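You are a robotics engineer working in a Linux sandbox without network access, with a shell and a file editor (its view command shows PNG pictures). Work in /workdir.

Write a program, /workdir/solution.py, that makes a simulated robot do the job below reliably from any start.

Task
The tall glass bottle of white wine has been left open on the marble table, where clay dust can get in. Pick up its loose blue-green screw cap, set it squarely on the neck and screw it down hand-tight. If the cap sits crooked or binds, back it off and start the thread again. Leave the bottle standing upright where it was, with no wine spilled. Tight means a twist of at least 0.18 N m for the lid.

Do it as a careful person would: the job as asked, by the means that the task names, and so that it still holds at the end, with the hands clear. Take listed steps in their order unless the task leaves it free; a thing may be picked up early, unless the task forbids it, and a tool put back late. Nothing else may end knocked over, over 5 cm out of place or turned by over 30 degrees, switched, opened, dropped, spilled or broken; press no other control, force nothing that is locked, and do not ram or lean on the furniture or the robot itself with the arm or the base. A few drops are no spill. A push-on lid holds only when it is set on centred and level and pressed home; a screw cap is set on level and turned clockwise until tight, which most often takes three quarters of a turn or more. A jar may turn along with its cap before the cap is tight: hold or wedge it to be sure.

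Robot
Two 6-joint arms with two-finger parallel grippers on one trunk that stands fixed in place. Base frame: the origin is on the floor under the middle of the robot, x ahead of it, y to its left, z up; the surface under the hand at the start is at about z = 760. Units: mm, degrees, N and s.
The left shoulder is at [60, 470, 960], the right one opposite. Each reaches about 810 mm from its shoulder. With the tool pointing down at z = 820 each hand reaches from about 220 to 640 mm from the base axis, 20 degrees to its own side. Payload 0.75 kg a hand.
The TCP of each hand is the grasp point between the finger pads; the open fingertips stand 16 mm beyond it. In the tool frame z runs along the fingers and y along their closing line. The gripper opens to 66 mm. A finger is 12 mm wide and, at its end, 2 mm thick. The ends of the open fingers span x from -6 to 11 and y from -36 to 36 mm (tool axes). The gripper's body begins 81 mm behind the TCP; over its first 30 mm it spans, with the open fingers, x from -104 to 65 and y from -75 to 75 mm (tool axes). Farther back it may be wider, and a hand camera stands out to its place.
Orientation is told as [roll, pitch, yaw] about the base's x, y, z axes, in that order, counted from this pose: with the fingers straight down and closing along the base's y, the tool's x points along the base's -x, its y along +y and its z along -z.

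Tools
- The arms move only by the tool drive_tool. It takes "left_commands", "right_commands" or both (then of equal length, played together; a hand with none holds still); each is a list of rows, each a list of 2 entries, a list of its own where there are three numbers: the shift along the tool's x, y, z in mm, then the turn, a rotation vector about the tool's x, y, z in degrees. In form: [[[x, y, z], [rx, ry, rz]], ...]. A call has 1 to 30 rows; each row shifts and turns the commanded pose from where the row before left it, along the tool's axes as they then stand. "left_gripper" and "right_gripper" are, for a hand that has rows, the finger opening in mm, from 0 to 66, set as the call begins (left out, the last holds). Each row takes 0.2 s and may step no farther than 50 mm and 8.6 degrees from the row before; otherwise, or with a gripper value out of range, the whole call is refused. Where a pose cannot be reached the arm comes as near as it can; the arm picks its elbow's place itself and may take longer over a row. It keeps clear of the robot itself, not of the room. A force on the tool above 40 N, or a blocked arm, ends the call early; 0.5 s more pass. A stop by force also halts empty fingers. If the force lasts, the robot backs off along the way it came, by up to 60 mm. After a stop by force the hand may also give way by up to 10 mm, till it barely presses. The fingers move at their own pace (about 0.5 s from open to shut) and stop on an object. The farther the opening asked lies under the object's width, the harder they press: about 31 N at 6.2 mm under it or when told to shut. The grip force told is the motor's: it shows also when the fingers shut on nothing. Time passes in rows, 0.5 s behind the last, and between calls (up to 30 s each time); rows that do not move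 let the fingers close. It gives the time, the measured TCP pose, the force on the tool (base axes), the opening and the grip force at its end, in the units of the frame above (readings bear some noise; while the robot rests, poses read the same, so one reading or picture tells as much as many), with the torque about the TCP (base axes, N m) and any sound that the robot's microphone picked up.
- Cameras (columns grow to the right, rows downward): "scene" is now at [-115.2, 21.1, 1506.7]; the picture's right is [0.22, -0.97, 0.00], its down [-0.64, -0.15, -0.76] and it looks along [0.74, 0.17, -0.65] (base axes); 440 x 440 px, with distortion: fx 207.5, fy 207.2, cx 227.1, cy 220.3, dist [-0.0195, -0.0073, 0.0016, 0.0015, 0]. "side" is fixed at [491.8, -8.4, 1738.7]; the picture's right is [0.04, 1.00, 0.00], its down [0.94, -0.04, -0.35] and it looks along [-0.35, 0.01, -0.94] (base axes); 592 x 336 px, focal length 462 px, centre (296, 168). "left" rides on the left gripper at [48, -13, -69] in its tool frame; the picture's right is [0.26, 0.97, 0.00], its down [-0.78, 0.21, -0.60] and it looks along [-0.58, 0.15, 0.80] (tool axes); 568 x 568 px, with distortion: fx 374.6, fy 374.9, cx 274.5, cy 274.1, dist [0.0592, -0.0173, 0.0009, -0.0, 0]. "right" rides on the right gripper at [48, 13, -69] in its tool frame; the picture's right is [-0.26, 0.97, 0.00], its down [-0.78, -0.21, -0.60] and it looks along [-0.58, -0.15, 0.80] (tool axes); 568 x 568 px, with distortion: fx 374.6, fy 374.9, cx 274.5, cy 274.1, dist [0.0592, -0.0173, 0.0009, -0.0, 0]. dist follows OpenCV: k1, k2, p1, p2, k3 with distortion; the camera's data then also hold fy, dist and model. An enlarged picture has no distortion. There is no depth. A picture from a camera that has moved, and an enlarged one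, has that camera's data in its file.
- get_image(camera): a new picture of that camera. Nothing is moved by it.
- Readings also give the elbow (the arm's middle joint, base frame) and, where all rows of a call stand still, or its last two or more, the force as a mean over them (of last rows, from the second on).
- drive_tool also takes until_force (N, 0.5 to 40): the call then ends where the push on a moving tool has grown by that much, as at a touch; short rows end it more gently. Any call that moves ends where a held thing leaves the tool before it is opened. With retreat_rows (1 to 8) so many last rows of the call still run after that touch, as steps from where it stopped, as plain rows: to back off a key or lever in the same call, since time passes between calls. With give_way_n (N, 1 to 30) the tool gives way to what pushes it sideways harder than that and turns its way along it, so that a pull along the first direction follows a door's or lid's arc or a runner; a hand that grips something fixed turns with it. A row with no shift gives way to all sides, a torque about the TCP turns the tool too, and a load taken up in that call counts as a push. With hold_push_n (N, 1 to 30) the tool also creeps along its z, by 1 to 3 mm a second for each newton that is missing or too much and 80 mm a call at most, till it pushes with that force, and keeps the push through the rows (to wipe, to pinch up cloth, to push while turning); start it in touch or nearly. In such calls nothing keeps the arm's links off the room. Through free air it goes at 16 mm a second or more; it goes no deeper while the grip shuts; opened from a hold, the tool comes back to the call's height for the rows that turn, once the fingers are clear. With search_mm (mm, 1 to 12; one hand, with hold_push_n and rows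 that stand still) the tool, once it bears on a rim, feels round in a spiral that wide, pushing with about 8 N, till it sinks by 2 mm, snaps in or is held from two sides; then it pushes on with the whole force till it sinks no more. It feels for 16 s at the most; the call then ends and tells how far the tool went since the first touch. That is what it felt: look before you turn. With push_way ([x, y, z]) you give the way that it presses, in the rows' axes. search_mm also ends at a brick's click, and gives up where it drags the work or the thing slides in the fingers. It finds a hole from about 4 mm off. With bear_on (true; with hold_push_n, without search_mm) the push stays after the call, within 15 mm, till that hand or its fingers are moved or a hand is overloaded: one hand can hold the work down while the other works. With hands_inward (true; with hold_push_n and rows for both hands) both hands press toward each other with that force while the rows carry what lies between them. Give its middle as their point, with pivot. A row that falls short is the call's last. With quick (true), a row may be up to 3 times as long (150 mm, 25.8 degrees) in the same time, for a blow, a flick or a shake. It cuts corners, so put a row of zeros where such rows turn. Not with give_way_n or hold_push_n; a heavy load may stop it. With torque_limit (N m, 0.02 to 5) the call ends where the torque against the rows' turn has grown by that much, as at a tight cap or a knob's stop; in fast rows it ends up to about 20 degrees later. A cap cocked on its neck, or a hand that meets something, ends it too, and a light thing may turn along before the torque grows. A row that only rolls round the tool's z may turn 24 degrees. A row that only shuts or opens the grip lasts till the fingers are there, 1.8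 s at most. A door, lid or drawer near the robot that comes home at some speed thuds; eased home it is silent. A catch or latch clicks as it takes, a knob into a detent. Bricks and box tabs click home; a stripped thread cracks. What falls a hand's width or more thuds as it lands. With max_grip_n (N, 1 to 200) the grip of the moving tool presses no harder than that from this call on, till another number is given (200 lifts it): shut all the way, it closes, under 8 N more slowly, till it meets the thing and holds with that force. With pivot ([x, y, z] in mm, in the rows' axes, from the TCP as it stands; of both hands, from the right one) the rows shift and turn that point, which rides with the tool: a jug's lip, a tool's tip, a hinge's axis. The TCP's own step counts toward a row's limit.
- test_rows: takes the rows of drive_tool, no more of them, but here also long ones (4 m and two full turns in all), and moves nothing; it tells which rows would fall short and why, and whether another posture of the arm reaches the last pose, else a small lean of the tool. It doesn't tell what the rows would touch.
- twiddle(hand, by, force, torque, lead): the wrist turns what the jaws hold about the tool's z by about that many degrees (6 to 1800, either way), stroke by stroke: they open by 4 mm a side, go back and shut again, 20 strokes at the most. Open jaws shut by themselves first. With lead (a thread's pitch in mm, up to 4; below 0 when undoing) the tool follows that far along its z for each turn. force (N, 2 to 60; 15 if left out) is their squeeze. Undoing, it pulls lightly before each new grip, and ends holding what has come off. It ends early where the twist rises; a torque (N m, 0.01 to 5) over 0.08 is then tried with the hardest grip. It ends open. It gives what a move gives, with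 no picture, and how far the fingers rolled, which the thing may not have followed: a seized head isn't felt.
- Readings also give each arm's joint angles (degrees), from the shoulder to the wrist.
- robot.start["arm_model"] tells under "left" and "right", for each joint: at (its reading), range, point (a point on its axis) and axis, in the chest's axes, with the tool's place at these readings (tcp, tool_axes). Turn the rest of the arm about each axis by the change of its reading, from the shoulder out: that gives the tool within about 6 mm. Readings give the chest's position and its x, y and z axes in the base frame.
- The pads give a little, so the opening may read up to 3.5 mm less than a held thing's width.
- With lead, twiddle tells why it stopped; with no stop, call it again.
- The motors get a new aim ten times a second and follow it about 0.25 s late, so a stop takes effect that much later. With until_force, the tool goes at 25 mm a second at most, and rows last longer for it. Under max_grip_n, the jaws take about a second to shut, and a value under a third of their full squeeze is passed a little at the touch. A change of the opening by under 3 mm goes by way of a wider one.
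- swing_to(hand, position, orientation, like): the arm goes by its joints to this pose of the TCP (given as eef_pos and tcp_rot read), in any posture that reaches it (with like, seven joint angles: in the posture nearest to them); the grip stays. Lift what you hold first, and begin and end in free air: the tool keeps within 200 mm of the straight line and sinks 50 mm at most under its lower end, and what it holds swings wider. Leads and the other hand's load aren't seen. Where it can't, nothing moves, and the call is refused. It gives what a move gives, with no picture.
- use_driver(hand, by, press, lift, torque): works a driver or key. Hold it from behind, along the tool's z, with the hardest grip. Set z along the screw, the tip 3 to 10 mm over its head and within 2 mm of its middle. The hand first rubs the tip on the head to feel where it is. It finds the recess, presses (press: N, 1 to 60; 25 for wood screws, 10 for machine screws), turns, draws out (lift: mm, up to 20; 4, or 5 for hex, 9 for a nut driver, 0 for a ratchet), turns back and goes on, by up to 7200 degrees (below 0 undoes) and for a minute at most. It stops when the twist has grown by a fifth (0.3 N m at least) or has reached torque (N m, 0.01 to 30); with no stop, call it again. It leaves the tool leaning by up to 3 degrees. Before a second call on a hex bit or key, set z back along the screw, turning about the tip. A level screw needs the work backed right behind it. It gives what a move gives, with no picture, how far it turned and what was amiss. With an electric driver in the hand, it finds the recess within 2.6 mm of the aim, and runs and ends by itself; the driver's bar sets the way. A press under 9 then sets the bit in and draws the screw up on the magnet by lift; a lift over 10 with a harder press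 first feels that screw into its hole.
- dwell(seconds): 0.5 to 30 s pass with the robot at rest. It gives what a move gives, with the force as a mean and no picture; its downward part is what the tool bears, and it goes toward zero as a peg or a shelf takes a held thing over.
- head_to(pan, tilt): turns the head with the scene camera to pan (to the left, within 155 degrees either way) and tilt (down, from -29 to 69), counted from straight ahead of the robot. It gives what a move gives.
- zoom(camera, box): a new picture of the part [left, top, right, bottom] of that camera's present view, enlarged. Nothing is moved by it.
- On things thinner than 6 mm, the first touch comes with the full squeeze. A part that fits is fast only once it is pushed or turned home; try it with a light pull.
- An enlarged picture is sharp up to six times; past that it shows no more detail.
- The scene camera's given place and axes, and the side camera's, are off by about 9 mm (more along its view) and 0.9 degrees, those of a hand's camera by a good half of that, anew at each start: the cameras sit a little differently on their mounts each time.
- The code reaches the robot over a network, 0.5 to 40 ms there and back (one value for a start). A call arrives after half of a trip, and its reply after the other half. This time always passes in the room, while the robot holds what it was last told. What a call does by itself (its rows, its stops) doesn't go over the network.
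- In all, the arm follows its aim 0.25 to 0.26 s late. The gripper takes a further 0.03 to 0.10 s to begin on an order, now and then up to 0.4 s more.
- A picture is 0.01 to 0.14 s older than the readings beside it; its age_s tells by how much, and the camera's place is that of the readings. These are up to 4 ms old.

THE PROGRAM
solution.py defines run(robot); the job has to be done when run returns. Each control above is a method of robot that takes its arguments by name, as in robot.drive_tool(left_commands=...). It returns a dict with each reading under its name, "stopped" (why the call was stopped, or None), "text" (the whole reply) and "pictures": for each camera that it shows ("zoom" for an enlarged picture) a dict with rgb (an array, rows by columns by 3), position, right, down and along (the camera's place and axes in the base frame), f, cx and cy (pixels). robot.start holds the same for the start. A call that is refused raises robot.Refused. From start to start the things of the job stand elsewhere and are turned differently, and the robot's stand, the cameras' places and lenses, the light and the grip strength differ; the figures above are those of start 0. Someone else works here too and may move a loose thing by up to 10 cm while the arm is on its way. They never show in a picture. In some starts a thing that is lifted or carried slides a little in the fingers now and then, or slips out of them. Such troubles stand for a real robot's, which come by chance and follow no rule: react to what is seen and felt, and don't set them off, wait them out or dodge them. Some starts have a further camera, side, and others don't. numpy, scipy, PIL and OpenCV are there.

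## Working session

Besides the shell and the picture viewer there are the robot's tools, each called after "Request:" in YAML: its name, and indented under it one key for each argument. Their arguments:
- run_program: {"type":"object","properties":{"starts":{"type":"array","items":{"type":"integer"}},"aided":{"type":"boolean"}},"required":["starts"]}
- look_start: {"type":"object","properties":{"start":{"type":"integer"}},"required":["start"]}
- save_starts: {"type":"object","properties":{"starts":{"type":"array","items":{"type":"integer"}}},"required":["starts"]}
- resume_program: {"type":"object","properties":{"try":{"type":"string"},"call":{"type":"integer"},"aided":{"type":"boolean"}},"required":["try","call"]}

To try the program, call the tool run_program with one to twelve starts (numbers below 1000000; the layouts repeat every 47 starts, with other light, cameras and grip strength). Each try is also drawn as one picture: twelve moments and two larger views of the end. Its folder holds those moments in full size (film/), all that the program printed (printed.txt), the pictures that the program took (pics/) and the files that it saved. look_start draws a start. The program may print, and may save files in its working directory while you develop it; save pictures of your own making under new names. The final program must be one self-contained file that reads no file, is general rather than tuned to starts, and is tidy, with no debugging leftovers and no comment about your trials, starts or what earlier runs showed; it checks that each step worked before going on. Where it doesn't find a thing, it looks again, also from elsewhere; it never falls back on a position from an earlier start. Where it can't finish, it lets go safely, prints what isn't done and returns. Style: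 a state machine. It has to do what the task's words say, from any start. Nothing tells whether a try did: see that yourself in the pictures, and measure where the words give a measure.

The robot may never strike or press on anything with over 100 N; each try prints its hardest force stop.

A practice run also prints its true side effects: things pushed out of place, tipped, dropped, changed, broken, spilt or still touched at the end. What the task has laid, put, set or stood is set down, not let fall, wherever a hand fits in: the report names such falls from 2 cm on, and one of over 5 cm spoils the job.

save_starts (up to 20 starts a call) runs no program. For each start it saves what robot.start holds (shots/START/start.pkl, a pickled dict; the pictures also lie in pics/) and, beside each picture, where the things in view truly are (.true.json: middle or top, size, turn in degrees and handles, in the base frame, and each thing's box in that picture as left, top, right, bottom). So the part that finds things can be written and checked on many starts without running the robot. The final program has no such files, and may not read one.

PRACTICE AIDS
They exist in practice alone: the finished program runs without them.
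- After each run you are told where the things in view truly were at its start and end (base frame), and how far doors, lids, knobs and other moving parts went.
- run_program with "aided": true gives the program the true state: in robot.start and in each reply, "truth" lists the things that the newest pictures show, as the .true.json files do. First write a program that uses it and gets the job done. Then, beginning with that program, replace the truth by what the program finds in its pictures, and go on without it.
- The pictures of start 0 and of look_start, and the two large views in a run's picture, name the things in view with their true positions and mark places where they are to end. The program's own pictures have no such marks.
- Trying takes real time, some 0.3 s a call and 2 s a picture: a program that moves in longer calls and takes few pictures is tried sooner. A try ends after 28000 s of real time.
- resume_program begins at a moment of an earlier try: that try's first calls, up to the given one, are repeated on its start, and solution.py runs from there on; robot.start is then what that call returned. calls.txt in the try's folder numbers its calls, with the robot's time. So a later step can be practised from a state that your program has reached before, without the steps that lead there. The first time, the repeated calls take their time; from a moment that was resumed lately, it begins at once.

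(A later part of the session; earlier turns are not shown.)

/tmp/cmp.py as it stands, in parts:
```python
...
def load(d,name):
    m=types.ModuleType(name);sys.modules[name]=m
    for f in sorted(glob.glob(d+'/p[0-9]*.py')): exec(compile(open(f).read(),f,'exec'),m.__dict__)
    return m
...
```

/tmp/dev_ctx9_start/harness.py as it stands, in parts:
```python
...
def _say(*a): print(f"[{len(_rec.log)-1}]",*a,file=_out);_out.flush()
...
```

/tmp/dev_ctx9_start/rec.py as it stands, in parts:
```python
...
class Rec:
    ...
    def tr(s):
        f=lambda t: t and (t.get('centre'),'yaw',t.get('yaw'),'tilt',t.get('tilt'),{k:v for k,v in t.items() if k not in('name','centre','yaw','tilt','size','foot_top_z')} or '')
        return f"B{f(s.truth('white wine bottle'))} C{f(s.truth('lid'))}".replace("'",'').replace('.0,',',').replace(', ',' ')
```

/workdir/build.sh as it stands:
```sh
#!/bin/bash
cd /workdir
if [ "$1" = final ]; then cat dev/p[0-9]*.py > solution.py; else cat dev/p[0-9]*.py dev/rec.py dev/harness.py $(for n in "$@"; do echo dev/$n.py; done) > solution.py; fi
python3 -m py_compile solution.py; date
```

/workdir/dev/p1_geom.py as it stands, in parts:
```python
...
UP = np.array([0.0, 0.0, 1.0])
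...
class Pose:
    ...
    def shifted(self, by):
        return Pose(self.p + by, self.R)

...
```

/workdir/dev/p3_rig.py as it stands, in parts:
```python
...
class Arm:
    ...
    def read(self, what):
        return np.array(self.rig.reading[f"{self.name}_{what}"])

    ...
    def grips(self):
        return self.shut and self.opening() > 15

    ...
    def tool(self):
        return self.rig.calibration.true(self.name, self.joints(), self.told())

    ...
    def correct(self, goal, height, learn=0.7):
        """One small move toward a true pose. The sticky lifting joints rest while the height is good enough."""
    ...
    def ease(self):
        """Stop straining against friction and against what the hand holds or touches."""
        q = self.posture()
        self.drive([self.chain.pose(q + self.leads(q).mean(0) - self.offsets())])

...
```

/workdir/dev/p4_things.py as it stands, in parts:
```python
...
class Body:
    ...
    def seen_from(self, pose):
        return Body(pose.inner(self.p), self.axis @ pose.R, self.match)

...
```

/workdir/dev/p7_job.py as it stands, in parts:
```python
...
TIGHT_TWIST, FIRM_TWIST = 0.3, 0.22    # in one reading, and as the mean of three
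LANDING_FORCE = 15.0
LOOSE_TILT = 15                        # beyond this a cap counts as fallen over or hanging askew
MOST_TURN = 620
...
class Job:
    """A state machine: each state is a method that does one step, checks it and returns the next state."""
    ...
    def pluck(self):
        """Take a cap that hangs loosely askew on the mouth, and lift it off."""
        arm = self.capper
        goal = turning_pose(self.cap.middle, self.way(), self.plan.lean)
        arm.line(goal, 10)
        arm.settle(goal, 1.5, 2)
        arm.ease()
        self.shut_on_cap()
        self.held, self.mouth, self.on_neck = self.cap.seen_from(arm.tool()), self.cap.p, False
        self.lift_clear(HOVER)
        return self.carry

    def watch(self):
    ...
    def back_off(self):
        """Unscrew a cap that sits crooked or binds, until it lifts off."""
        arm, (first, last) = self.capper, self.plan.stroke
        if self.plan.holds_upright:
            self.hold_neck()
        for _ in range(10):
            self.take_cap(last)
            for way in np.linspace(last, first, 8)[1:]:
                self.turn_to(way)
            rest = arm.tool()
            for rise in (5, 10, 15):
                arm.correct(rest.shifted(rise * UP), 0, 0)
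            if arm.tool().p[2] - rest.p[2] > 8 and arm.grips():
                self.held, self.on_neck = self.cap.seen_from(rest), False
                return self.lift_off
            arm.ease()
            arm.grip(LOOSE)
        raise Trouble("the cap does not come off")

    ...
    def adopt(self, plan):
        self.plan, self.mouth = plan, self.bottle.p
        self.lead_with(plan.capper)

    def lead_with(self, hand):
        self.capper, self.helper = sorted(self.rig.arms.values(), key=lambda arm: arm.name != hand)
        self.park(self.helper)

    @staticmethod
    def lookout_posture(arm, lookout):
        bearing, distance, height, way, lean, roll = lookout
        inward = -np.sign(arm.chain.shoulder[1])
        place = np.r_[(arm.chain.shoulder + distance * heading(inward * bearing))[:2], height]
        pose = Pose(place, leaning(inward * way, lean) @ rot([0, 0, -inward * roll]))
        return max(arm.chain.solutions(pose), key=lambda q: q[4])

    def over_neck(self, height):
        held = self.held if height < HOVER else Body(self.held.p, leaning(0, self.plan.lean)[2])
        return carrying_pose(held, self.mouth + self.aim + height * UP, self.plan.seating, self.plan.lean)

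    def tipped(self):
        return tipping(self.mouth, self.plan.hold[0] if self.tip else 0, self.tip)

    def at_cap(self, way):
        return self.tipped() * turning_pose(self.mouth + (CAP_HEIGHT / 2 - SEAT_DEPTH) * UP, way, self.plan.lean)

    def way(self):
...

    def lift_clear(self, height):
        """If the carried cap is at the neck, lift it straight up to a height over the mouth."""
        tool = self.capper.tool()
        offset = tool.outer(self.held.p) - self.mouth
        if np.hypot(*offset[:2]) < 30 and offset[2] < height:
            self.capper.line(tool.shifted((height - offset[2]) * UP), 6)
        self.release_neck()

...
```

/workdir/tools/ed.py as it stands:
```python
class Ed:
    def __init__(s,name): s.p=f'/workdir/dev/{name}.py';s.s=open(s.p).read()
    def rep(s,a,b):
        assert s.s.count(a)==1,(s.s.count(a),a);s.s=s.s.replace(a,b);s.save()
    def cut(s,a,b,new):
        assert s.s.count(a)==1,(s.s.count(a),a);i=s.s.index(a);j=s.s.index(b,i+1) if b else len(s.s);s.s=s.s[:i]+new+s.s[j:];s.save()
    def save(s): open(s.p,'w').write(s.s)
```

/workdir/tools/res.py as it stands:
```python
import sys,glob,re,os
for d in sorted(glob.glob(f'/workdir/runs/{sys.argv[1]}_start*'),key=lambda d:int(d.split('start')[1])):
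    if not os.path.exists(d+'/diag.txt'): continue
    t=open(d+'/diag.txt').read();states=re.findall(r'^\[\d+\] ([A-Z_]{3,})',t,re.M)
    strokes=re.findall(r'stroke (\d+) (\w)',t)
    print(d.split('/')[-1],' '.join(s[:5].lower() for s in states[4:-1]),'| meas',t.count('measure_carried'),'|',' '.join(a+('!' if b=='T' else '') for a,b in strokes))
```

Request:
run_program:
  starts: [142,143,145,150,152,146]
  aided: true

```text
start 142: the program ran to its end; ended at 272 s after 281 calls; force stops 0; side effects: none; picture: runs/038_start142/film.png
truly, at the start (base frame, mm): white wine bottle middle [395.0, 4.0, 908.0], turned -171.0 degrees; small spray bottle trigger middle [543.0, 548.0, 940.0], turned to -0.0 degrees (shut 0.0, open 20.0); small spray bottle middle [549.0, 519.0, 872.0], turned -80.0 degrees; lid middle [370.0, -70.0, 772.0], turned 180.0 degrees; stirring stick middle [579.0, -80.0, 853.0], turned -177.0 degrees; glaze brush middle [571.0, -70.0, 854.0], turned -174.0 degrees
truly, at the end (base frame, mm): white wine bottle middle [393.0, 5.0, 908.0], turned -175.0 degrees; lid middle [393.0, 5.0, 1047.0], turned -95.0 degrees; small spray bottle trigger middle [543.0, 548.0, 940.0], turned to -0.0 degrees (shut 0.0, open 20.0); small spray bottle middle [549.0, 519.0, 872.0], turned -80.0 degrees; banding wheel top middle [610.0, -290.0, 817.0], turned to 0.0 degrees (shut 0.0, open 360.0); round paintbrush middle [666.0, 332.0, 847.0], turned -148.0 degrees; filbert paintbrush middle [682.0, 345.0, 858.0], turned -141.0 degrees; small round sponge middle [560.0, 360.0, 774.0]; stirring stick middle [579.0, -80.0, 853.0], turned -177.0 degrees; bisque tile middle [550.0, 220.0, 764.0], turned -176.0 degrees;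 liner paintbrush middle [699.0, 338.0, 850.0], turned -132.0 degrees; flat paintbrush middle [705.0, 325.0, 845.0], turned -169.0 degrees; glaze jar lid middle [580.0, 70.0, 844.0], turned -90.0 degrees; banding wheel middle [610.0, -290.0, 781.0], turned 180.0 degrees; glaze brush middle [571.0, -70.0, 854.0], turned -174.0 degrees; detail paintbrush middle [715.0, 291.0, 849.0], turned -125.0 degrees
truly, parts that move: small spray bottle trigger turns from 0 (shut) to 20 (open) degrees: -0 at the start, -0 to -0 on the way, -0 at the end; banding wheel top turns from 0 (shut) to 360 (open) degrees: 0 at the start, 0 to 0 on the way, 0 at the end
hold: injected
done: the cap is screwed down tight and the bottle stands upright

start 143: the program ran to its end; ended at 205 s after 215 calls; force stops 0; side effects: none; picture: runs/038_start143/film.png
truly, at the start (base frame, mm): white wine bottle middle [408.0, 55.0, 908.0], turned 3.0 degrees; lid middle [370.0, -20.0, 772.0], turned 180.0 degrees; glaze jar lid middle [580.0, 120.0, 844.0], turned -90.0 degrees; stirring stick middle [579.0, -30.0, 853.0], turned -177.0 degrees; glaze brush middle [571.0, -20.0, 854.0], turned -174.0 degrees
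truly, at the end (base frame, mm): white wine bottle middle [407.0, 54.0, 908.0], turned 0.0 degrees; lid middle [407.0, 54.0, 1047.0], turned -96.0 degrees; small spray bottle trigger middle [543.0, 598.0, 940.0], turned to -0.0 degrees (shut 0.0, open 20.0); banding wheel top middle [610.0, -240.0, 817.0], turned to 0.0 degrees (shut 0.0, open 360.0); round paintbrush middle [666.0, 382.0, 847.0], turned -148.0 degrees; glaze jar lid middle [580.0, 120.0, 844.0], turned -90.0 degrees; filbert paintbrush middle [682.0, 395.0, 858.0], turned -141.0 degrees; bisque tile middle [550.0, 270.0, 764.0], turned -176.0 degrees; small spray bottle middle [549.0, 569.0, 872.0], turned -80.0 degrees; small round sponge middle [560.0, 410.0, 774.0]; liner paintbrush middle [699.0, 388.0, 850.0], turned -132.0 degrees; mop paintbrush middle [700.0, 328.0, 829.0], turned -162.0 degrees; flat paintbrush middle [691.0, 389.0, 830.0], turned -144.0 degrees; flat paintbrush middle [705.0, 375.0, 845.0], turned -169.0 degrees; detail paintbrush middle [715.0, 341.0, 849.0], turned -125.0 degrees; banding wheel middle [610.0, -240.0, 781.0], turned 180.0 degrees
truly, parts that move: small spray bottle trigger turns from 0 (shut) to 20 (open) degrees: -0 at the start, -0 to -0 on the way, -0 at the end; banding wheel top turns from 0 (shut) to 360 (open) degrees: 0 at the start, 0 to 0 on the way, 0 at the end
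done: the cap is screwed down tight and the bottle stands upright

start 145: the program ran to its end; ended at 207 s after 217 calls; force stops 0; side effects: none; picture: runs/038_start145/film.png
truly, at the start (base frame, mm): white wine bottle middle [402.0, 67.0, 908.0], turned 128.0 degrees; lid middle [370.0, -120.0, 772.0], turned 180.0 degrees; stirring stick middle [579.0, -130.0, 853.0], turned -177.0 degrees; glaze brush middle [571.0, -120.0, 854.0], turned -174.0 degrees; glaze jar lid middle [580.0, 20.0, 844.0], turned -90.0 degrees
truly, at the end (base frame, mm): white wine bottle middle [400.0, 66.0, 908.0], turned 125.0 degrees; lid middle [400.0, 66.0, 1047.0], turned -74.0 degrees; small spray bottle trigger middle [543.0, 498.0, 940.0], turned to -0.0 degrees (shut 0.0, open 20.0); small spray bottle middle [549.0, 469.0, 872.0], turned -80.0 degrees; banding wheel top middle [610.0, -340.0, 817.0], turned to 0.0 degrees (shut 0.0, open 360.0); stirring stick middle [579.0, -130.0, 853.0], turned -177.0 degrees; round paintbrush middle [666.0, 282.0, 847.0], turned -148.0 degrees; filbert paintbrush middle [682.0, 295.0, 858.0], turned -141.0 degrees; glaze brush middle [571.0, -120.0, 854.0], turned -174.0 degrees; small round sponge middle [560.0, 310.0, 774.0]; liner paintbrush middle [699.0, 288.0, 850.0], turned -132.0 degrees; banding wheel middle [610.0, -340.0, 781.0], turned 180.0 degrees; flat paintbrush middle [691.0, 289.0, 830.0], turned -144.0 degrees; flat paintbrush middle [705.0, 275.0, 845.0], turned -169.0 degrees; bisque tile middle [550.0, 170.0, 764.0], turned -176.0 degrees; brush beaker middle [600.0, -120.0, 808.0], turned 180.0 degrees
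truly, parts that move: small spray bottle trigger turns from 0 (shut) to 20 (open) degrees: -0 at the start, -0 to -0 on the way, -0 at the end; banding wheel top turns from 0 (shut) to 360 (open) degrees: 0 at the start, 0 to 0 on the way, 0 at the end
done: the cap is screwed down tight and the bottle stands upright

start 150: the program ran to its end; ended at 491 s after 524 calls; force stops 0; side effects: none; picture: runs/038_start150/film.png
truly, at the start (base frame, mm): white wine bottle middle [474.0, -39.0, 908.0], turned -91.0 degrees; lid middle [370.0, -120.0, 772.0], turned 180.0 degrees; stirring stick middle [579.0, -130.0, 853.0], turned -177.0 degrees; glaze jar lid middle [580.0, 20.0, 844.0], turned -90.0 degrees; glaze brush middle [571.0, -120.0, 854.0], turned -174.0 degrees
truly, at the end (base frame, mm): white wine bottle middle [468.0, -37.0, 908.0], turned -91.0 degrees; lid middle [468.0, -37.0, 1048.0], turned -59.0 degrees; small spray bottle middle [549.0, 469.0, 872.0], turned -80.0 degrees; round paintbrush middle [666.0, 282.0, 847.0], turned -148.0 degrees; banding wheel top middle [610.0, -340.0, 817.0], turned to 0.0 degrees (shut 0.0, open 360.0); filbert paintbrush middle [682.0, 295.0, 858.0], turned -141.0 degrees; stirring stick middle [579.0, -130.0, 853.0], turned -177.0 degrees; small round sponge middle [560.0, 310.0, 774.0]; glaze brush middle [571.0, -120.0, 854.0], turned -174.0 degrees; liner paintbrush middle [699.0, 288.0, 850.0], turned -132.0 degrees; flat paintbrush middle [691.0, 289.0, 830.0], turned -144.0 degrees; flat paintbrush middle [705.0, 275.0, 845.0], turned -169.0 degrees; banding wheel middle [610.0, -340.0, 781.0], turned 180.0 degrees; bisque tile middle [550.0, 170.0, 764.0], turned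 -176.0 degrees; mop paintbrush middle [700.0, 228.0, 829.0], turned -162.0 degrees; round paintbrush middle [705.0, 270.0, 834.0], turned -117.0 degrees
truly, parts that move: banding wheel top turns from 0 (shut) to 360 (open) degrees: 0 at the start, 0 to 0 on the way, 0 at the end; small spray bottle trigger turns from 0 (shut) to 20 (open) degrees: -0 at the start, -0 to -0 on the way, -0 at the end
the cap did not go down on the neck
the cap did not go down on the neck
done: the cap is screwed down tight and the bottle stands upright

start 152: the program ran to its end; ended at 357 s after 374 calls; force stops 1, the hardest at 40 N; side effects: none; picture: runs/038_start152/film.png
truly, at the start (base frame, mm): white wine bottle middle [479.0, 17.0, 908.0], turned -75.0 degrees; lid middle [370.0, -70.0, 772.0], turned 180.0 degrees; glaze jar lid middle [580.0, 70.0, 844.0], turned -90.0 degrees; stirring stick middle [579.0, -80.0, 853.0], turned -177.0 degrees
truly, at the end (base frame, mm): white wine bottle middle [474.0, 16.0, 908.0], turned -78.0 degrees; lid middle [474.0, 16.0, 1047.0], turned -84.0 degrees; small spray bottle trigger middle [543.0, 548.0, 940.0], turned to -0.0 degrees (shut 0.0, open 20.0); small spray bottle middle [549.0, 519.0, 872.0], turned -80.0 degrees; round paintbrush middle [666.0, 332.0, 847.0], turned -148.0 degrees; banding wheel top middle [610.0, -290.0, 817.0], turned to 0.0 degrees (shut 0.0, open 360.0); filbert paintbrush middle [682.0, 345.0, 858.0], turned -141.0 degrees; small round sponge middle [560.0, 360.0, 774.0]; liner paintbrush middle [699.0, 338.0, 850.0], turned -132.0 degrees; bisque tile middle [550.0, 220.0, 764.0], turned -176.0 degrees; stirring stick middle [579.0, -80.0, 853.0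], turned -177.0 degrees; flat paintbrush middle [691.0, 339.0, 830.0], turned -144.0 degrees; flat paintbrush middle [705.0, 325.0, 845.0], turned -169.0 degrees; glaze jar lid middle [580.0, 70.0, 844.0], turned -90.0 degrees; mop paintbrush middle [700.0, 278.0, 829.0], turned -162.0 degrees; detail paintbrush middle [715.0, 291.0, 849.0], turned -125.0 degrees
truly, parts that move: banding wheel top turns from 0 (shut) to 360 (open) degrees: 0 at the start, 0 to 0 on the way, 0 at the end; small spray bottle trigger turns from 0 (shut) to 20 (open) degrees: -0 at the start, -0 to -0 on the way, -0 at the end
the cap did not go down on the neck
the cap did not go down on the neck
the cap did not go down on the neck
back_off: the right arm was stopped: stopped in row 2 (right hand): the force on the tool passed its limit at 40 N (the readings are from after the stop); the commanded pose is now the measured one
done: the cap is screwed down tight and the bottle stands upright

start 146: the program ran to its end; ended at 297 s after 316 calls; force stops 0; side effects: none; picture: runs/038_start146/film.png
truly, at the start (base frame, mm): white wine bottle middle [242.0, 344.0, 908.0], turned 106.0 degrees; glaze jar lid middle [361.0, 460.0, 844.0], turned -45.0 degrees; stirring stick middle [466.0, 353.0, 853.0], turned -132.0 degrees; glaze brush middle [454.0, 354.0, 854.0], turned -129.0 degrees; glaze jar middle [361.0, 460.0, 804.0], turned -45.0 degrees; round paintbrush middle [389.0, 623.0, 827.0], turned -140.0 degrees; round-end wooden modelling tool middle [399.0, 627.0, 832.0], turned -114.0 degrees; wedge-end wooden modelling tool middle [406.0, 638.0, 837.0], turned -138.0 degrees; slant-end wooden modelling tool middle [383.0, 673.0, 847.0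], turned -105.0 degrees; pointed wooden modelling tool middle [358.0, 661.0, 842.0], turned -108.0 degrees; pointed wooden modelling tool middle [369.0, 664.0, 833.0], turned -128.0 degrees; mop paintbrush middle [298.0, 692.0, 829.0], turned -117.0 degrees; round paintbrush middle [236.0, 705.0, 847.0], turned -103.0 degrees; detail paintbrush middle [299.0, 711.0, 849.0], turned -80.0 degrees; brush beaker middle [474.0, 375.0, 808.0], turned -135.0 degrees; flat paintbrush middle [300.0, 702.0, 834.0], turned -118.0 degrees
truly, at the end (base frame, mm): white wine bottle middle [239.0, 345.0, 908.0], turned 98.0 degrees; lid middle [239.0, 345.0, 1048.0], turned -118.0 degrees; stirring stick middle [466.0, 353.0, 853.0], turned -132.0 degrees; glaze brush middle [454.0, 354.0, 854.0], turned -129.0 degrees; glaze jar lid middle [361.0, 460.0, 844.0], turned -45.0 degrees; brush beaker middle [474.0, 375.0, 808.0], turned -135.0 degrees; glaze jar middle [361.0, 460.0, 804.0], turned -45.0 degrees; banding wheel top middle [636.0, 226.0, 817.0], turned to 0.0 degrees (shut 0.0, open 360.0); round paintbrush middle [389.0, 623.0, 827.0], turned -140.0 degrees; round-end wooden modelling tool middle [399.0, 627.0, 832.0], turned -114.0 degrees; wedge-end wooden modelling tool middle [406.0, 638.0, 837.0], turned -138.0 degrees; banding wheel middle [636.0, 226.0, 781.0], turned -135.0 degrees; tapered wooden rib middle [659.0, 365.0, 772.0], turned -118.0 degrees; bamboo box middle [660.0, 371.0, 776.0], turned -123.0 degrees; rounded wooden rib middle [662.0, 369.0, 767.0], turned -127.0 degrees
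truly, parts that move: banding wheel top turns from 0 (shut) to 360 (open) degrees: 0 at the start, 0 to 0 on the way, 0 at the end; calliper wing nut turns from 0 (shut) to 180 (open) degrees: 0 at the start, 0 to 0 on the way, 0 at the end
hold: injected
done: the cap is screwed down tight and the bottle stands upright
```

```bash
cd /workdir && python3 tools/res.py 038; grep -n "INJECT" runs/038_*/diag.txt; grep -v "^\[[0-9]*\]      " runs/038_start152/diag.txt | cut -c1-210 | sed -n 8,200p
```

```text
038_start142 carry watch align seat recov find come_ pluck carry watch align seat hold screw inspe finis | meas 6 | 50 50 50 50 50 14! 14!
038_start143 carry watch align seat hold screw inspe finis | meas 3 | 50 50 50 50 50 21! 21!
038_start145 carry watch align seat hold screw inspe finis | meas 3 | 50 50 50 50 50 21! 7!
038_start146 carry watch align seat recov find come_ pluck carry watch align seat hold run_d hold screw inspe finis | meas 6 | 50 50 50 50 50 21! 29!
038_start150 carry watch align seat lift_ align seat lift_ align seat hold screw inspe back_ lift_ align seat hold screw inspe finis | meas 11 | 50 50 50 50 50 14! 14! 50 50 50 50 50 29! 7!
038_start152 carry watch align seat lift_ align seat lift_ align seat lift_ align seat hold screw inspe back_ recov find come_ watch hold screw inspe finis | meas 9 | 50 50 50 50 50 21! 7! 43! 14!
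runs/038_start142/diag.txt:47:[89]    INJECT trouble before hold
runs/038_start142/diag.txt:68:[104]    INJECT pluck
runs/038_start146/diag.txt:48:[88]    INJECT trouble before hold
runs/038_start146/diag.txt:68:[101]    INJECT pluck
runs/038_start150/diag.txt:114:[260]    INJECT binds
runs/038_start152/diag.txt:120:[261]    INJECT binds
[48]    PLAN right 45 [75. 25.] [-63.  90.   0.] 54 seat 60
[58] WATCH t=46 B([479 17 908.0] yaw -75 tilt 0 ) C([473 20 1115.0] yaw -172 tilt 4 )
[66] ALIGN t=52 B([479 17 908.0] yaw -75 tilt 0 ) C([474 20 1116.0] yaw -172 tilt 4 )
[68]    measure_carried [-4.97  2.16 47.43] [0.06 0.06 1.  ] B([479 17 908.0] yaw -75 tilt 0 ) C([474 20 1116.0] yaw -172 tilt 4 )
[73]    measure_carried [ 0.37  0.1  17.52] [0. 0. 1.] B([479 17 908.0] yaw -75 tilt 0 ) C([480 17 1086.0] yaw -171 tilt 1 )
[76]    measure_carried [ 0.47 -0.36 10.86] [-0.02 -0.01  1.  ] B([479 17 908.0] yaw -75 tilt 0 ) C([479 17 1079.0] yaw -171 tilt 1 )
[76] SEAT t=58 B([479 17 908.0] yaw -75 tilt 0 ) C([479 17 1079.0] yaw -171 tilt 1 )
[82]    measure_on_neck -0.8 1.13 B([479 17 908.0] yaw -75 tilt 0 ) C([479 19 1068.0] yaw -171 tilt 1 )
[82]    aim [ 0.1  0.  -0. ] misses [[-0.7, -0.6, 0.0]]
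[82] LIFT_OFF t=63 B([479 17 908.0] yaw -75 tilt 0 ) C([479 19 1068.0] yaw -171 tilt 1 )
[83] ALIGN t=65 B([479 17 908.0] yaw -75 tilt 0 ) C([482 18 1081.0] yaw -171 tilt 0 )
[85]    measure_carried [ 2.75  0.94 12.72] [ 0.01 -0.    1.  ] B([479 17 908.0] yaw -75 tilt 0 ) C([482 18 1081.0] yaw -171 tilt 0 )
[92]    measure_carried [1.04 0.41 5.32] [0.01 0.   1.  ] B([479 17 908.0] yaw -75 tilt 0 ) C([480 17 1074.0] yaw -171 tilt 0 )
[92] SEAT t=70 B([479 17 908.0] yaw -75 tilt 0 ) C([480 17 1074.0] yaw -171 tilt 0 )
[99]    measure_on_neck -0.2 1.71 B([479 17 908.0] yaw -75 tilt 0 ) C([481 18 1068.0] yaw -172 tilt 2 )
[99]    aim [ 0.6  0.7 -0. ] misses [[-0.7, -0.6, 0.0], [1.1, 0.9, 0.0]]
[99] LIFT_OFF t=75 B([479 17 908.0] yaw -75 tilt 0 ) C([481 18 1068.0] yaw -172 tilt 2 )
[100] ALIGN t=77 B([479 17 908.0] yaw -75 tilt 0 ) C([481 19 1085.0] yaw -172 tilt 2 )
[102]    measure_carried [ 2.56  1.22 16.64] [0.   0.04 1.  ] B([479 17 908.0] yaw -75 tilt 0 ) C([481 19 1085.0] yaw -172 tilt 2 )
[106]    measure_carried [ 0.48 -0.18  8.45] [-0.01  0.01  1.  ] B([479 17 908.0] yaw -75 tilt 0 ) C([479 17 1077.0] yaw -171 tilt 0 )
[106] SEAT t=79 B([479 17 908.0] yaw -75 tilt 0 ) C([479 17 1077.0] yaw -171 tilt 0 )
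[113]    measure_on_neck -1.2 1.46 B([480 17 908.0] yaw -75 tilt 0 ) C([479 19 1068.0] yaw -172 tilt 1 )
[113]    aim [ 0.1  0.  -0. ] misses [[-0.7, -0.6, 0.0], [1.1, 0.9, 0.0], [-1.1, 1.7, -0.0]]
[113] LIFT_OFF t=84 B([480 17 908.0] yaw -75 tilt 0 ) C([479 19 1068.0] yaw -172 tilt 1 )
[114] ALIGN t=86 B([479 17 908.0] yaw -74 tilt 0 ) C([480 19 1086.0] yaw -172 tilt 1 )
[116]    measure_carried [ 1.07  2.05 17.65] [-0.01 -0.02  1.  ] B([479 17 908.0] yaw -74 tilt 0 ) C([480 19 1086.0] yaw -172 tilt 1 )
[119]    measure_carried [-0.19 -1.03  6.31] [0.01 0.   1.  ] B([479 17 908.0] yaw -74 tilt 0 ) C([479 16 1075.0] yaw -171 tilt 1 )
[119] SEAT t=88 B([479 17 908.0] yaw -74 tilt 0 ) C([479 16 1075.0] yaw -171 tilt 1 )
[134]    measure_on_neck 17.2 0.92 B([480 17 908.0] yaw -75 tilt 0 ) C([481 18 1051.0] yaw -171 tilt 0 )
[137]    aim [ 0.1 -0.5 -0. ] misses [[-0.7, -0.6, 0.0], [1.1, 0.9, 0.0], [-1.1, 1.7, -0.0]]
[137] HOLD t=103 B([479 17 908.0] yaw -74 tilt 0 ) C([479 17 1050.0] yaw -171 tilt 0 )
[138]    measure_on_neck 17.4 1.23 B([479 17 908.0] yaw -74 tilt 0 ) C([479 17 1050.0] yaw -171 tilt 0 )
[145] SCREW t=110 B([479 17 908.0] yaw -74 tilt 0 ) C([479 17 1050.0] yaw -171 tilt 0 )
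[174]    stroke 50 False [0.05 0.07 0.08 0.01 0.06 0.04 0.06] 31.9 33.4 drift [-0.7  1.2  0.7] B([479 17 908.0] yaw -75 tilt 0 ) C([479 17 1050.0] yaw 139 tilt 0 )
[187]    stroke 50 False [0.04 0.03 0.06 0.01 0.11 0.01 0.05] 32.1 33.0 drift [-0.7  1.2  0.7] B([479 17 908.0] yaw -75 tilt 0 ) C([479 17 1049.0] yaw 89 tilt 0 )
[202]    stroke 50 False [0.05 0.   0.05 0.05 0.06 0.05 0.04] 32.1 33.0 drift [-0.7  1.2  0.7] B([479 17 908.0] yaw -75 tilt 0 ) C([479 17 1049.0] yaw 40 tilt 0 )
[215]    stroke 50 False [ 0.05  0.01  0.03  0.02  0.08  0.03 -0.01] 31.9 33.3 drift [-0.7  1.2  0.7] B([479 17 908.0] yaw -75 tilt 0 ) C([479 17 1048.0] yaw -10 tilt 0 )
[234]    stroke 50 False [0.07 0.05 0.04 0.03 0.11 0.07 0.12] 31.8 32.9 drift [-0.7  1.2  0.7] B([479 17 908.0] yaw -75 tilt 0 ) C([480 17 1048.0] yaw -60 tilt 0 )
[245]    stroke 21 True [0.26 0.21 0.35] 31.5 32.8 drift [-0.7  1.2  0.7] B([479 17 908.0] yaw -75 tilt 0 ) C([479 17 1048.0] yaw -76 tilt 0 )
[255]    stroke 7 True [0.41] 31.7 32.4 drift [-0.7  1.2  0.7] B([479 17 908.0] yaw -75 tilt 0 ) C([479 17 1048.0] yaw -82 tilt 0 )
[255] INSPECT t=227 B([479 17 908.0] yaw -75 tilt 0 ) C([479 17 1048.0] yaw -82 tilt 0 )
[261]    measure_on_neck 20.0 0.24 B([479 17 908.0] yaw -75 tilt 0 ) C([479 17 1047.0] yaw -82 tilt 0 )
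[261]    INJECT binds
[261] BACK_OFF t=233 B([479 17 908.0] yaw -75 tilt 0 ) C([479 17 1047.0] yaw -82 tilt 0 )
[295]   !! back_off Trouble('the right arm was stopped: stopped in row 2 (right hand): the force on the tool passed its limit at 40 N (the readings are from after the stop); the commanded pose is now the measur
[295] RECOVER t=265 B([476 16 911.0] yaw -76 tilt 1 ) C([477 15 1051.0] yaw -31 tilt 1 )
[303] FIND t=279 B([474 16 908.0] yaw -76 tilt 0 ) C([474 16 1048.0] yaw -31 tilt 0 )
[306] COME_TO_CAP t=279 B([474 16 908.0] yaw -76 tilt 0 ) C([474 16 1048.0] yaw -31 tilt 0 )
[306]    PLAN left 45 [-23. -73.] [65. 90.  0.] 59 seat -63
[314] WATCH t=286 B([474 16 908.0] yaw -76 tilt 0 ) C([474 16 1048.0] yaw -31 tilt 0 )
[321] HOLD t=297 B([474 16 908.0] yaw -76 tilt 0 ) C([474 16 1048.0] yaw -31 tilt 0 )
[322]    measure_on_neck 19.4 1.11 B([474 16 908.0] yaw -76 tilt 0 ) C([474 16 1048.0] yaw -31 tilt 0 )
[330] SCREW t=305 B([474 16 908.0] yaw -77 tilt 0 ) C([474 16 1048.0] yaw -32 tilt 0 )
[354]    stroke 43 True [ 0.05  0.05 -0.04  0.17  0.25  0.33] 31.7 32.8 drift [0.5 1.  0.4] B([474 16 908.0] yaw -77 tilt 0 ) C([474 16 1048.0] yaw -74 tilt 0 )
[362]    stroke 14 True [0.3  0.47] 31.6 32.4 drift [0.5 1.  0.4] B([474 16 908.0] yaw -78 tilt 0 ) C([474 16 1047.0] yaw -84 tilt 0 )
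[362] INSPECT t=341 B([474 16 908.0] yaw -78 tilt 0 ) C([474 16 1047.0] yaw -84 tilt 0 )
[368]    measure_on_neck 20.0 0.17 B([474 16 908.0] yaw -78 tilt 0 ) C([474 16 1047.0] yaw -84 tilt 0 )
[368] FINISH t=348 B([474 16 908.0] yaw -78 tilt 0 ) C([474 16 1047.0] yaw -84 tilt 0 )
[374] END B([474 16 908.0] yaw -78 tilt 0 ) C([474 16 1047.0] yaw -84 tilt 0 )
```

```bash
cd /workdir && cat > /tmp/bo.py <<'E'
import pickle,sys,numpy as np
np.set_printoptions(precision=1,suppress=True,linewidth=200)
for run,h in (('038_start152','right'),('038_start150',None)):
    L=pickle.load(open(f'/workdir/runs/{run}/log.pkl','rb'))
    k0=[k for k,(n,a,r) in enumerate(L) if a.get('before')=='back_off'][0]
    k1=next(k for k in range(k0+1,len(L)) if L[k][1].get('before'))
    print(run,k0,k1)
    for k in range(k0,k1+1):
        n,a,r=L[k]
        if n!='drive_tool': continue
        hand='left' if 'left_commands' in a else 'right'
        rows=np.array(a[hand+'_commands']);T={t['name']:t for t in r.get('truth',[])}
        o='left' if hand=='right' else 'right'
        if r[hand+'_gripper_width']<40 and (len(rows)<4):
            print(k,hand[0],len(rows),np.array(r[hand+'_eef_pos']),'F',np.array(r[hand+'_contact_force']),'oF',np.array(r[o+'_contact_force']),'w',r[hand+'_gripper_width'],T.get('lid',{}).get('centre'),T.get('lid',{}).get('yaw'),T.get('white wine bottle',{}).get('centre'))
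E
python3 /tmp/bo.py | cut -c1-190
```

```text
038_start152 261 295
272 l 3 [492.6  31.4 998.7] F [ 1.6 -1.  -0.5] oF [10.8 12.4  1.5] w 29.6 [479.0, 17.0, 1047.0] -82.0 [479.0, 17.0, 908.0]
286 r 3 [ 469.    25.8 1060.3] F [-2.7 -4.2  0. ] oF [ 0.  -0.2  0.6] w 31.6 [479.0, 17.0, 1048.0] -82.0 [479.0, 17.0, 908.0]
287 r 2 [ 469.3   25.9 1059.4] F [16.  28.   5.5] oF [-0.5 -1.7 -0.8] w 31.6 [479.0, 17.0, 1048.0] -75.0 [479.0, 17.0, 908.0]
288 r 2 [ 469.6   25.2 1058.4] F [17.  26.8  5.6] oF [ 0.7 -1.1 -0.3] w 31.6 [479.0, 17.0, 1048.0] -68.0 [479.0, 17.0, 908.0]
289 r 2 [ 469.5   24.2 1056.7] F [17.5 25.8  4.8] oF [ 0.8 -1.3 -0.1] w 31.6 [479.0, 17.0, 1048.0] -61.0 [479.0, 17.0, 908.0]
290 r 2 [ 470.4   24.  1054.9] F [-15.9 -16.7   0. ] oF [ 0.2 -0.3 -0.8] w 31.6 [479.0, 17.0, 1048.0] -54.0 [479.0, 17.0, 908.0]
291 r 2 [ 471.    23.4 1053.6] F [-16.6 -16.1   0.1] oF [ 1.6 -0.7  0. ] w 31.6 [479.0, 17.0, 1048.0] -46.0 [479.0, 17.0, 908.0]
292 r 2 [ 471.9   22.9 1051.7] F [-19.8 -17.9  -0.5] oF [ 0.1 -0.5 -0.3] w 31.6 [479.0, 18.0, 1048.0] -39.0 [479.0, 17.0, 908.0]
293 r 2 [ 472.4   22.2 1050.1] F [-19.9 -18.3  -0.6] oF [ 0.8 -0.5  0.1] w 31.6 [479.0, 18.0, 1048.0] -32.0 [479.0, 17.0, 908.0]
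294 r 1 [ 472.7   22.4 1050.2] F [-20.5 -18.   -3.7] oF [ 2.1 -0.2  0. ] w 31.6 [480.0, 18.0, 1048.0] -32.0 [479.0, 17.0, 908.0]
295 r 2 [ 470.6   20.2 1053.4] F [6.6 6.2 2.9] oF [ 0.5  0.2 -0.4] w 31.6 [477.0, 15.0, 1051.0] -31.0 [476.0, 16.0, 911.0]
038_start150 260 372
267 l 3 [ 493.8  -19.5 1005.5] F [ 0.8 -2.2 -0.4] oF [10.4 10.6  0.4] w 27.7 [475.0, -39.0, 1048.0] -68.0 [474.0, -39.0, 908.0]
274 r 3 [ 480.3  -45.5 1044.8] F [4.4 6.7 2.6] oF [-2.5  0.4 -0.2] w 32.0 [474.0, -39.0, 1048.0] -68.0 [474.0, -39.0, 908.0]
275 r 2 [ 479.   -45.2 1043.6] F [13.  19.1  3.1] oF [-0.8 -0.1 -0.1] w 31.7 [474.0, -39.0, 1048.0] -68.0 [474.0, -39.0, 908.0]
276 r 2 [ 478.3  -44.5 1042.8] F [14.7 18.3  3.5] oF [-0.7  0.2 -0.3] w 31.3 [474.0, -39.0, 1048.0] -62.0 [474.0, -39.0, 908.0]
277 r 2 [ 477.1  -43.6 1042.3] F [10.3 13.4 -0.7] oF [-1.1 -0.5 -0.1] w 31.3 [474.0, -39.0, 1048.0] -54.0 [474.0, -39.0, 908.0]
278 r 2 [ 476.7  -42.4 1042.6] F [-14.3 -11.5  -0.3] oF [-0.5  0.4  0.1] w 31.3 [475.0, -39.0, 1048.0] -47.0 [474.0, -39.0, 908.0]
279 r 2 [ 475.7  -41.5 1042.9] F [-14.1 -10.6   0.2] oF [-0.7  0.4 -0.7] w 31.3 [475.0, -39.0, 1048.0] -40.0 [474.0, -39.0, 908.0]
280 r 2 [ 475.1  -41.5 1043.6] F [-15.3 -10.8   0.3] oF [ 0.  -1.  -0.4] w 31.3 [475.0, -39.0, 1048.0] -33.0 [474.0, -39.0, 908.0]
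281 r 2 [ 474.3  -41.7 1044. ] F [-15.7  -7.8   0.4] oF [-0.3 -0.9 -0.3] w 31.3 [474.0, -39.0, 1048.0] -26.0 [474.0, -39.0, 908.0]
282 r 1 [ 473.6  -42.7 1043.9] F [ 3.   3.5 -7.7] oF [-1.  -0.3  0.2] w 31.3 [473.0, -40.0, 1048.0] -26.0 [474.0, -40.0, 908.0]
283 r 2 [ 472.8  -43.5 1044.5] F [-12.   -6.4 -17.8] oF [-0.3 -2.   1.1] w 31.3 [472.0, -41.0, 1048.0] -26.0 [472.0, -41.0, 908.0]
284 r 2 [ 472.1  -44.4 1046. ] F [-12.9  -6.6 -22.5] oF [-1.5 -1.1  0.3] w 31.3 [472.0, -42.0, 1050.0] -26.0 [471.0, -42.0, 910.0]
285 r 1 [ 471.8  -44.9 1045.8] F [6.  5.4 1.9] oF [-0.2 -1.3 -1.8] w 31.3 [471.0, -42.0, 1050.0] -26.0 [471.0, -42.0, 910.0]
298 r 3 [ 479.3  -46.9 1046.3] F [ -7.4 -10.1  -2.5] oF [-2.5 -2.2 -0.2] w 31.5 [472.0, -41.0, 1048.0] -25.0 [471.0, -41.0, 908.0]
299 r 2 [ 477.   -47.3 1045. ] F [14.5 19.6  3.2] oF [-1.9 -0.9 -0.6] w 31.5 [471.0, -42.0, 1048.0] -19.0 [471.0, -42.0, 908.0]
300 r 2 [ 476.4  -46.  1044.3] F [15.  18.1  4.8] oF [-0.7 -0.6 -0.5] w 31.5 [471.0, -42.0, 1048.0] -11.0 [471.0, -42.0, 908.0]
301 r 2 [ 475.   -45.5 1043.7] F [10.4 13.  -0.2] oF [-2.6 -2.7 -1.6] w 31.5 [471.0, -42.0, 1048.0] -4.0 [471.0, -42.0, 908.0]
302 r 2 [ 474.6  -43.4 1043.9] F [-14.2 -11.4  -0.3] oF [-1.1  0.1  0.3] w 31.5 [472.0, -41.0, 1048.0] 3.0 [471.0, -41.0, 908.0]
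303 r 2 [ 474.   -42.5 1044.3] F [-14.6 -10.4   0.7] oF [-1.5 -1.5 -0.5] w 31.5 [472.0, -41.0, 1049.0] 10.0 [471.0, -41.0, 908.0]
304 r 2 [ 473.2  -42.1 1045.1] F [-15.3  -9.7  -0.2] oF [-1.8  0.   0.3] w 31.5 [472.0, -41.0, 1049.0] 17.0 [471.0, -41.0, 908.0]
305 r 2 [ 472.7  -42.2 1045.4] F [-14.8 -10.9   0. ] oF [-2.1 -1.5 -1.2] w 31.5 [472.0, -41.0, 1049.0] 24.0 [471.0, -41.0, 908.0]
306 r 1 [ 471.1  -43.5 1045.3] F [ -4.6  -0.3 -11.6] oF [-1.3 -2.7  0.1] w 31.5 [470.0, -43.0, 1049.0] 25.0 [470.0, -42.0, 908.0]
307 r 2 [ 470.4  -44.5 1046. ] F [-10.   -4.9 -14.4] oF [-0.9 -1.4 -0.6] w 31.5 [470.0, -44.0, 1049.0] 25.0 [469.0, -43.0, 909.0]
308 r 2 [ 470.1  -45.4 1051.6] F [-17.2 -10.7 -25.5] oF [-3.5 -1.7  2.2] w 31.5 [469.0, -44.0, 1055.0] 25.0 [469.0, -43.0, 914.0]
309 r 1 [ 469.9  -45.8 1051.3] F [6.1 5.2 0.1] oF [-2.3 -0.2 -0.9] w 31.5 [469.0, -44.0, 1054.0] 25.0 [469.0, -43.0, 914.0]
314 r 3 [ 478.6  -47.6 1045.4] F [-0.3 -0.2 -0.3] oF [-1.5 -0.3  0.3] w 31.5 [473.0, -41.0, 1049.0] 25.0 [471.0, -40.0, 908.0]
315 r 2 [ 478.   -47.1 1044.3] F [15.2 20.2  2.8] oF [-1.1 -0.1  0. ] w 31.5 [473.0, -41.0, 1049.0] 32.0 [471.0, -40.0, 908.0]
316 r 2 [ 476.8  -46.8 1043.2] F [16.6 19.2  2.7] oF [-1.7  0.1 -1. ] w 31.5 [473.0, -41.0, 1049.0] 39.0 [471.0, -40.0, 908.0]
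317 r 2 [ 475.5  -45.6 1043.1] F [16.2 17.4  2.4] oF [-1.1  0.1  0. ] w 31.5 [473.0, -41.0, 1049.0] 47.0 [471.0, -40.0, 908.0]
318 r 2 [ 475.6  -43.9 1043.4] F [-15.2 -14.    0.7] oF [ 0.2  0.8 -0.7] w 31.5 [474.0, -41.0, 1049.0] 54.0 [472.0, -40.0, 908.0]
319 r 2 [ 475.1  -42.8 1043.8] F [-14.4 -11.    0.9] oF [-1.4 -0.3 -0.3] w 31.5 [474.0, -40.0, 1049.0] 61.0 [472.0, -39.0, 908.0]
320 r 2 [ 474.6  -42.5 1044.3] F [-8.3 -6.2  0.1] oF [-0.7  0.1 -0.1] w 31.5 [474.0, -40.0, 1050.0] 68.0 [472.0, -39.0, 908.0]
321 r 2 [ 473.7  -43.2 1044.9] F [-16.  -10.7   0.1] oF [-1.7 -0.7  0. ] w 31.5 [473.0, -41.0, 1050.0] 75.0 [471.0, -40.0, 908.0]
322 r 1 [ 471.6  -45.2 1044.8] F [ -8.4  -4.7 -11.2] oF [-1.8 -1.6 -1. ] w 31.5 [471.0, -43.0, 1050.0] 76.0 [470.0, -41.0, 909.0]
323 r 2 [ 471.7  -45.1 1046.7] F [-16.  -10.9 -22.7] oF [-1.2 -1.8  1.1] w 31.5 [472.0, -43.0, 1052.0] 76.0 [470.0, -42.0, 910.0]
324 r 2 [ 470.9  -45.9 1050.9] F [-17.5 -10.1 -24.4] oF [-1.8 -1.2  3. ] w 31.5 [471.0, -43.0, 1056.0] 76.0 [469.0, -42.0, 915.0]
325 r 1 [ 470.7  -46.3 1050.6] F [ 0.3  1.1 -4.8] oF [-1.8 -1.4  0.2] w 31.5 [470.0, -44.0, 1055.0] 76.0 [469.0, -42.0, 914.0]
330 r 3 [ 478.8  -47.5 1046.2] F [3.4 6.4 2.3] oF [-0.7 -0.8  0.8] w 31.4 [474.0, -41.0, 1050.0] 76.0 [471.0, -39.0, 909.0]
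331 r 2 [ 478.4  -47.  1045. ] F [14.1 19.4  2.6] oF [-1.2 -0.1  0.3] w 31.4 [474.0, -41.0, 1050.0] 83.0 [471.0, -39.0, 909.0]
332 r 2 [ 477.2  -46.6 1044. ] F [13.7 18.1  3.8] oF [-1.1 -0.4 -0.3] w 31.4 [473.0, -41.0, 1050.0] 91.0 [471.0, -40.0, 909.0]
333 r 2 [ 476.7  -45.3 1043.7] F [ 9.  10.8 -1.7] oF [-1.8  0.  -1.4] w 31.4 [474.0, -41.0, 1050.0] 98.0 [471.0, -39.0, 909.0]
334 r 2 [ 476.   -44.  1043.9] F [-14.5 -11.2  -0.2] oF [-0.9  0.1 -0.2] w 31.4 [474.0, -41.0, 1050.0] 105.0 [472.0, -39.0, 909.0]
335 r 2 [ 475.   -43.3 1044.3] F [-14.5  -9.9   0.5] oF [-1.1 -0.2  0.7] w 31.4 [474.0, -40.0, 1050.0] 112.0 [472.0, -39.0, 909.0]
336 r 2 [ 474.5  -43.4 1045. ] F [-14.6 -10.9   0. ] oF [-1.3  0.4 -0.1] w 31.4 [474.0, -40.0, 1050.0] 119.0 [472.0, -39.0, 909.0]
337 r 2 [ 474.3  -42.8 1045.7] F [-16.2 -10.4  -1.1] oF [-1.7  0.  -0.5] w 31.4 [474.0, -40.0, 1050.0] 127.0 [472.0, -39.0, 909.0]
338 r 1 [ 474.3  -42.9 1045.8] F [-17.7 -11.   -3.2] oF [-0.4 -0.3 -0.2] w 31.4 [474.0, -41.0, 1050.0] 127.0 [472.0, -39.0, 909.0]
339 r 2 [ 472.9  -44.5 1045.8] F [-11.9  -5.7 -15. ] oF [-0.9 -2.3  1.1] w 31.5 [473.0, -42.0, 1051.0] 127.0 [470.0, -41.0, 909.0]
340 r 2 [ 473.5  -44.5 1048.9] F [-12.6  -8.1 -21.3] oF [-0.6 -1.7  1.5] w 31.5 [473.0, -42.0, 1054.0] 127.0 [471.0, -40.0, 912.0]
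341 r 1 [ 473.2  -44.7 1048.1] F [8.7 7.1 2.5] oF [-0.5 -3.1 -1.1] w 31.5 [473.0, -42.0, 1053.0] 127.0 [471.0, -40.0, 911.0]
346 r 3 [ 479.1  -47.3 1047.1] F [7.  9.2 4.2] oF [-0.9  0.1  1.2] w 31.6 [474.0, -41.0, 1050.0] 128.0 [472.0, -39.0, 909.0]
347 r 2 [ 478.6  -46.9 1045.9] F [14.4 19.7  4.5] oF [-1.3 -1.1  0.7] w 31.6 [474.0, -41.0, 1050.0] 135.0 [472.0, -39.0, 909.0]
348 r 2 [ 478.   -45.9 1045. ] F [13.6 16.2  2.4] oF [-0.9 -0.5 -0.1] w 31.6 [474.0, -41.0, 1050.0] 142.0 [472.0, -39.0, 909.0]
349 r 2 [ 476.9  -44.9 1044.6] F [11.2 13.8  0.3] oF [-0.6 -2.3 -0.6] w 31.6 [474.0, -41.0, 1050.0] 150.0 [472.0, -39.0, 909.0]
350 r 2 [ 477.   -43.3 1044.8] F [-16.2 -12.    0.9] oF [ 0.5 -0.1 -0.4] w 31.6 [475.0, -40.0, 1051.0] 157.0 [472.0, -38.0, 909.0]
351 r 2 [ 476.   -42.6 1045.1] F [-15.7 -11.1  -0.7] oF [-1.4 -0.2 -0.1] w 31.6 [475.0, -40.0, 1051.0] 164.0 [472.0, -38.0, 909.0]
352 r 2 [ 475.4  -42.5 1045.7] F [-15.3 -10.2  -1. ] oF [-0.9 -0.6 -0.2] w 31.6 [475.0, -40.0, 1051.0] 171.0 [472.0, -38.0, 909.0]
353 r 2 [ 475.1  -42.5 1046.4] F [-16.6 -11.1  -0.3] oF [-1.   0.9 -0.4] w 31.6 [475.0, -40.0, 1051.0] 178.0 [472.0, -38.0, 909.0]
354 r 1 [ 475.3  -42.6 1046.4] F [-17.8 -12.3  -4.2] oF [-0.4 -0.6 -0.9] w 31.6 [475.0, -40.0, 1051.0] 179.0 [472.0, -38.0, 909.0]
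355 r 2 [ 474.5  -43.3 1046.3] F [-4.4 -0.9 -9.5] oF [ 0.3 -1.3  0.5] w 31.6 [474.0, -41.0, 1051.0] 179.0 [472.0, -39.0, 909.0]
356 r 2 [ 473.   -44.7 1050.5] F [-15.8  -8.5 -25. ] oF [-2.4 -1.4  2.4] w 31.6 [472.0, -42.0, 1055.0] 180.0 [470.0, -41.0, 912.0]
357 r 1 [ 472.8  -45.1 1050.1] F [6.  5.3 1.5] oF [-1.9 -0.9 -0.6] w 31.6 [472.0, -42.0, 1054.0] 180.0 [470.0, -41.0, 912.0]
362 r 3 [ 479.7  -47.2 1047.4] F [1.9 3.3 0.7] oF [-1.4 -1.5  0.4] w 31.3 [474.0, -41.0, 1051.0] 180.0 [471.0, -39.0, 909.0]
363 r 2 [ 479.5  -46.2 1046.4] F [13.9 18.3  3. ] oF [-1.7 -0.5 -1.2] w 31.3 [474.0, -41.0, 1051.0] -173.0 [471.0, -39.0, 909.0]
364 r 2 [ 477.7  -46.  1045.6] F [15.1 18.6  3. ] oF [-1.4  0.1 -0.8] w 31.3 [473.0, -41.0, 1051.0] -166.0 [471.0, -40.0, 909.0]
365 r 2 [ 476.8  -45.1 1045.1] F [14.8 15.5  4.2] oF [-0.9 -1.   0.5] w 31.3 [473.0, -42.0, 1051.0] -159.0 [471.0, -40.0, 909.0]
366 r 2 [ 476.9  -42.9 1045.2] F [-16.2 -12.2  -5.7] oF [-0.2 -0.3  0.3] w 31.3 [475.0, -41.0, 1051.0] -152.0 [472.0, -39.0, 909.0]
367 r 2 [ 476.1  -42.5 1045.7] F [-14.7 -11.4  -5.6] oF [ 0.2 -0.8 -0.2] w 31.3 [475.0, -41.0, 1051.0] -144.0 [472.0, -39.0, 909.0]
368 r 2 [ 474.9  -42.3 1046.2] F [-14.5 -11.1  -5.9] oF [-1.1 -0.4 -0.2] w 31.3 [474.0, -41.0, 1051.0] -137.0 [472.0, -39.0, 909.0]
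369 r 2 [ 474.6  -42.3 1046.7] F [-16.5 -11.5  -6.3] oF [-0.1 -0.3 -0.9] w 31.3 [474.0, -41.0, 1051.0] -130.0 [472.0, -39.0, 909.0]
370 r 1 [ 475.6  -42.8 1055.2] F [-15.9 -12.1  -6.8] oF [-1.6 -0.7 -0.4] w 31.3 [475.0, -41.0, 1060.0] -130.0 [472.0, -39.0, 909.0]
371 r 1 [ 474.5  -42.4 1054.9] F [-6.7 -5.6 -1.9] oF [-0.6 -0.9  0.2] w 31.3 [474.0, -41.0, 1060.0] -130.0 [472.0, -39.0, 909.0]
372 r 1 [ 475.5  -42.2 1066. ] F [-0.9  1.5 -7.7] oF [-1.2  0.2  0.1] w 31.3 [475.0, -40.0, 1071.0] -130.0 [472.0, -39.0, 909.0]
```

```bash
cd /workdir && grep -c "" /dev/null; grep -H "crooked\|binds\|did not go down" runs/02[5-9]*/printed.txt runs/03*/printed.txt | sed 's/runs.//;s/.printed.txt//' | sort | uniq -c | awk '{$1=$1};1' | cut -c1-90; ls -d runs/02[5-9]* runs/03* | wc -l
```

```text
0
1 025_start113:the cap did not go down on the neck
1 025_start116:the cap did not go down on the neck
1 026_start121:the cap binds
3 026_start121:the cap did not go down on the neck
1 026_start123:the cap did not go down on the neck
2 026_start146:the cap binds
3 028_start131:the cap did not go down on the neck
1 028_start146:the cap did not go down on the neck
1 029_start133:the cap did not go down on the neck
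1 029_start135:the cap did not go down on the neck
2 029_start140:the cap did not go down on the neck
3 029_start99:the cap did not go down on the neck
1 031_start153:the cap did not go down on the neck
1 031_start154:the cap did not go down on the neck
1 036_start149:the cap did not go down on the neck
1 037_start142:the cap did not go down on the neck
1 037_start143:the cap did not go down on the neck
1 037_start147:the cap did not go down on the neck
2 038_start150:the cap did not go down on the neck
3 038_start152:the cap did not go down on the neck
95
```

```bash
cd /workdir && python3 - <<'E'
exec(open('tools/ed.py').read())
j=Ed('p7_job')
j.rep('''            rest = arm.tool()
            for rise in (5, 10, 15):
                arm.correct(rest.shifted(rise * UP), 0, 0)
            if arm.tool().p[2] - rest.p[2] > 8 and arm.grips():
                self.held, self.on_neck = self.cap.seen_from(rest), False
                return self.lift_off
''','''            arm.ease()
            held = self.cap.seen_from(arm.tool())
            if self.pull_lightly(arm) and arm.grips():
                self.held, self.on_neck = held, False
                return self.lift_off
''')
j.rep('until it lifts off."""','until a light pull lifts it off."""')
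j.rep('''    def lift_clear(self, height):''','''    @staticmethod
    def pull_lightly(arm):
        """Pull upward, too weakly to lift the bottle. Returns whether the hand has come up."""
        rest = arm.tool()
        for rise in (4, 7, 10):
            arm.correct(rest.shifted(rise * UP), 0, 0)
            if arm.read("contact_force")[2] < -PULLING_FORCE:
                return False
        return arm.tool().p[2] - rest.p[2] > 6

    def lift_clear(self, height):''')
j.rep('LANDING_FORCE = 15.0\n','LANDING_FORCE, PULLING_FORCE = 15.0, 13.0\n')
E
cat > dev/binds.py <<'E'

_rd={'n':0};_inspect=Job.inspect;_pl=Job.pull_lightly
def inspect(self):
    s=_inspect(self)
    if not _rd['n']:
        _rd['n']=3;_say('   INJECT binds');self.tight=False;return self.back_off
    return s
def pull(arm):
    z=arm.tool().p[2];r=_pl(arm);_say('   pull',r,round(arm.tool().p[2]-z,1),arm.read('contact_force'),_rec.tr());return r
Job.inspect=inspect;Job.pull_lightly=staticmethod(pull)
E
./build.sh binds
```

```text
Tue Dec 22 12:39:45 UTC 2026
```

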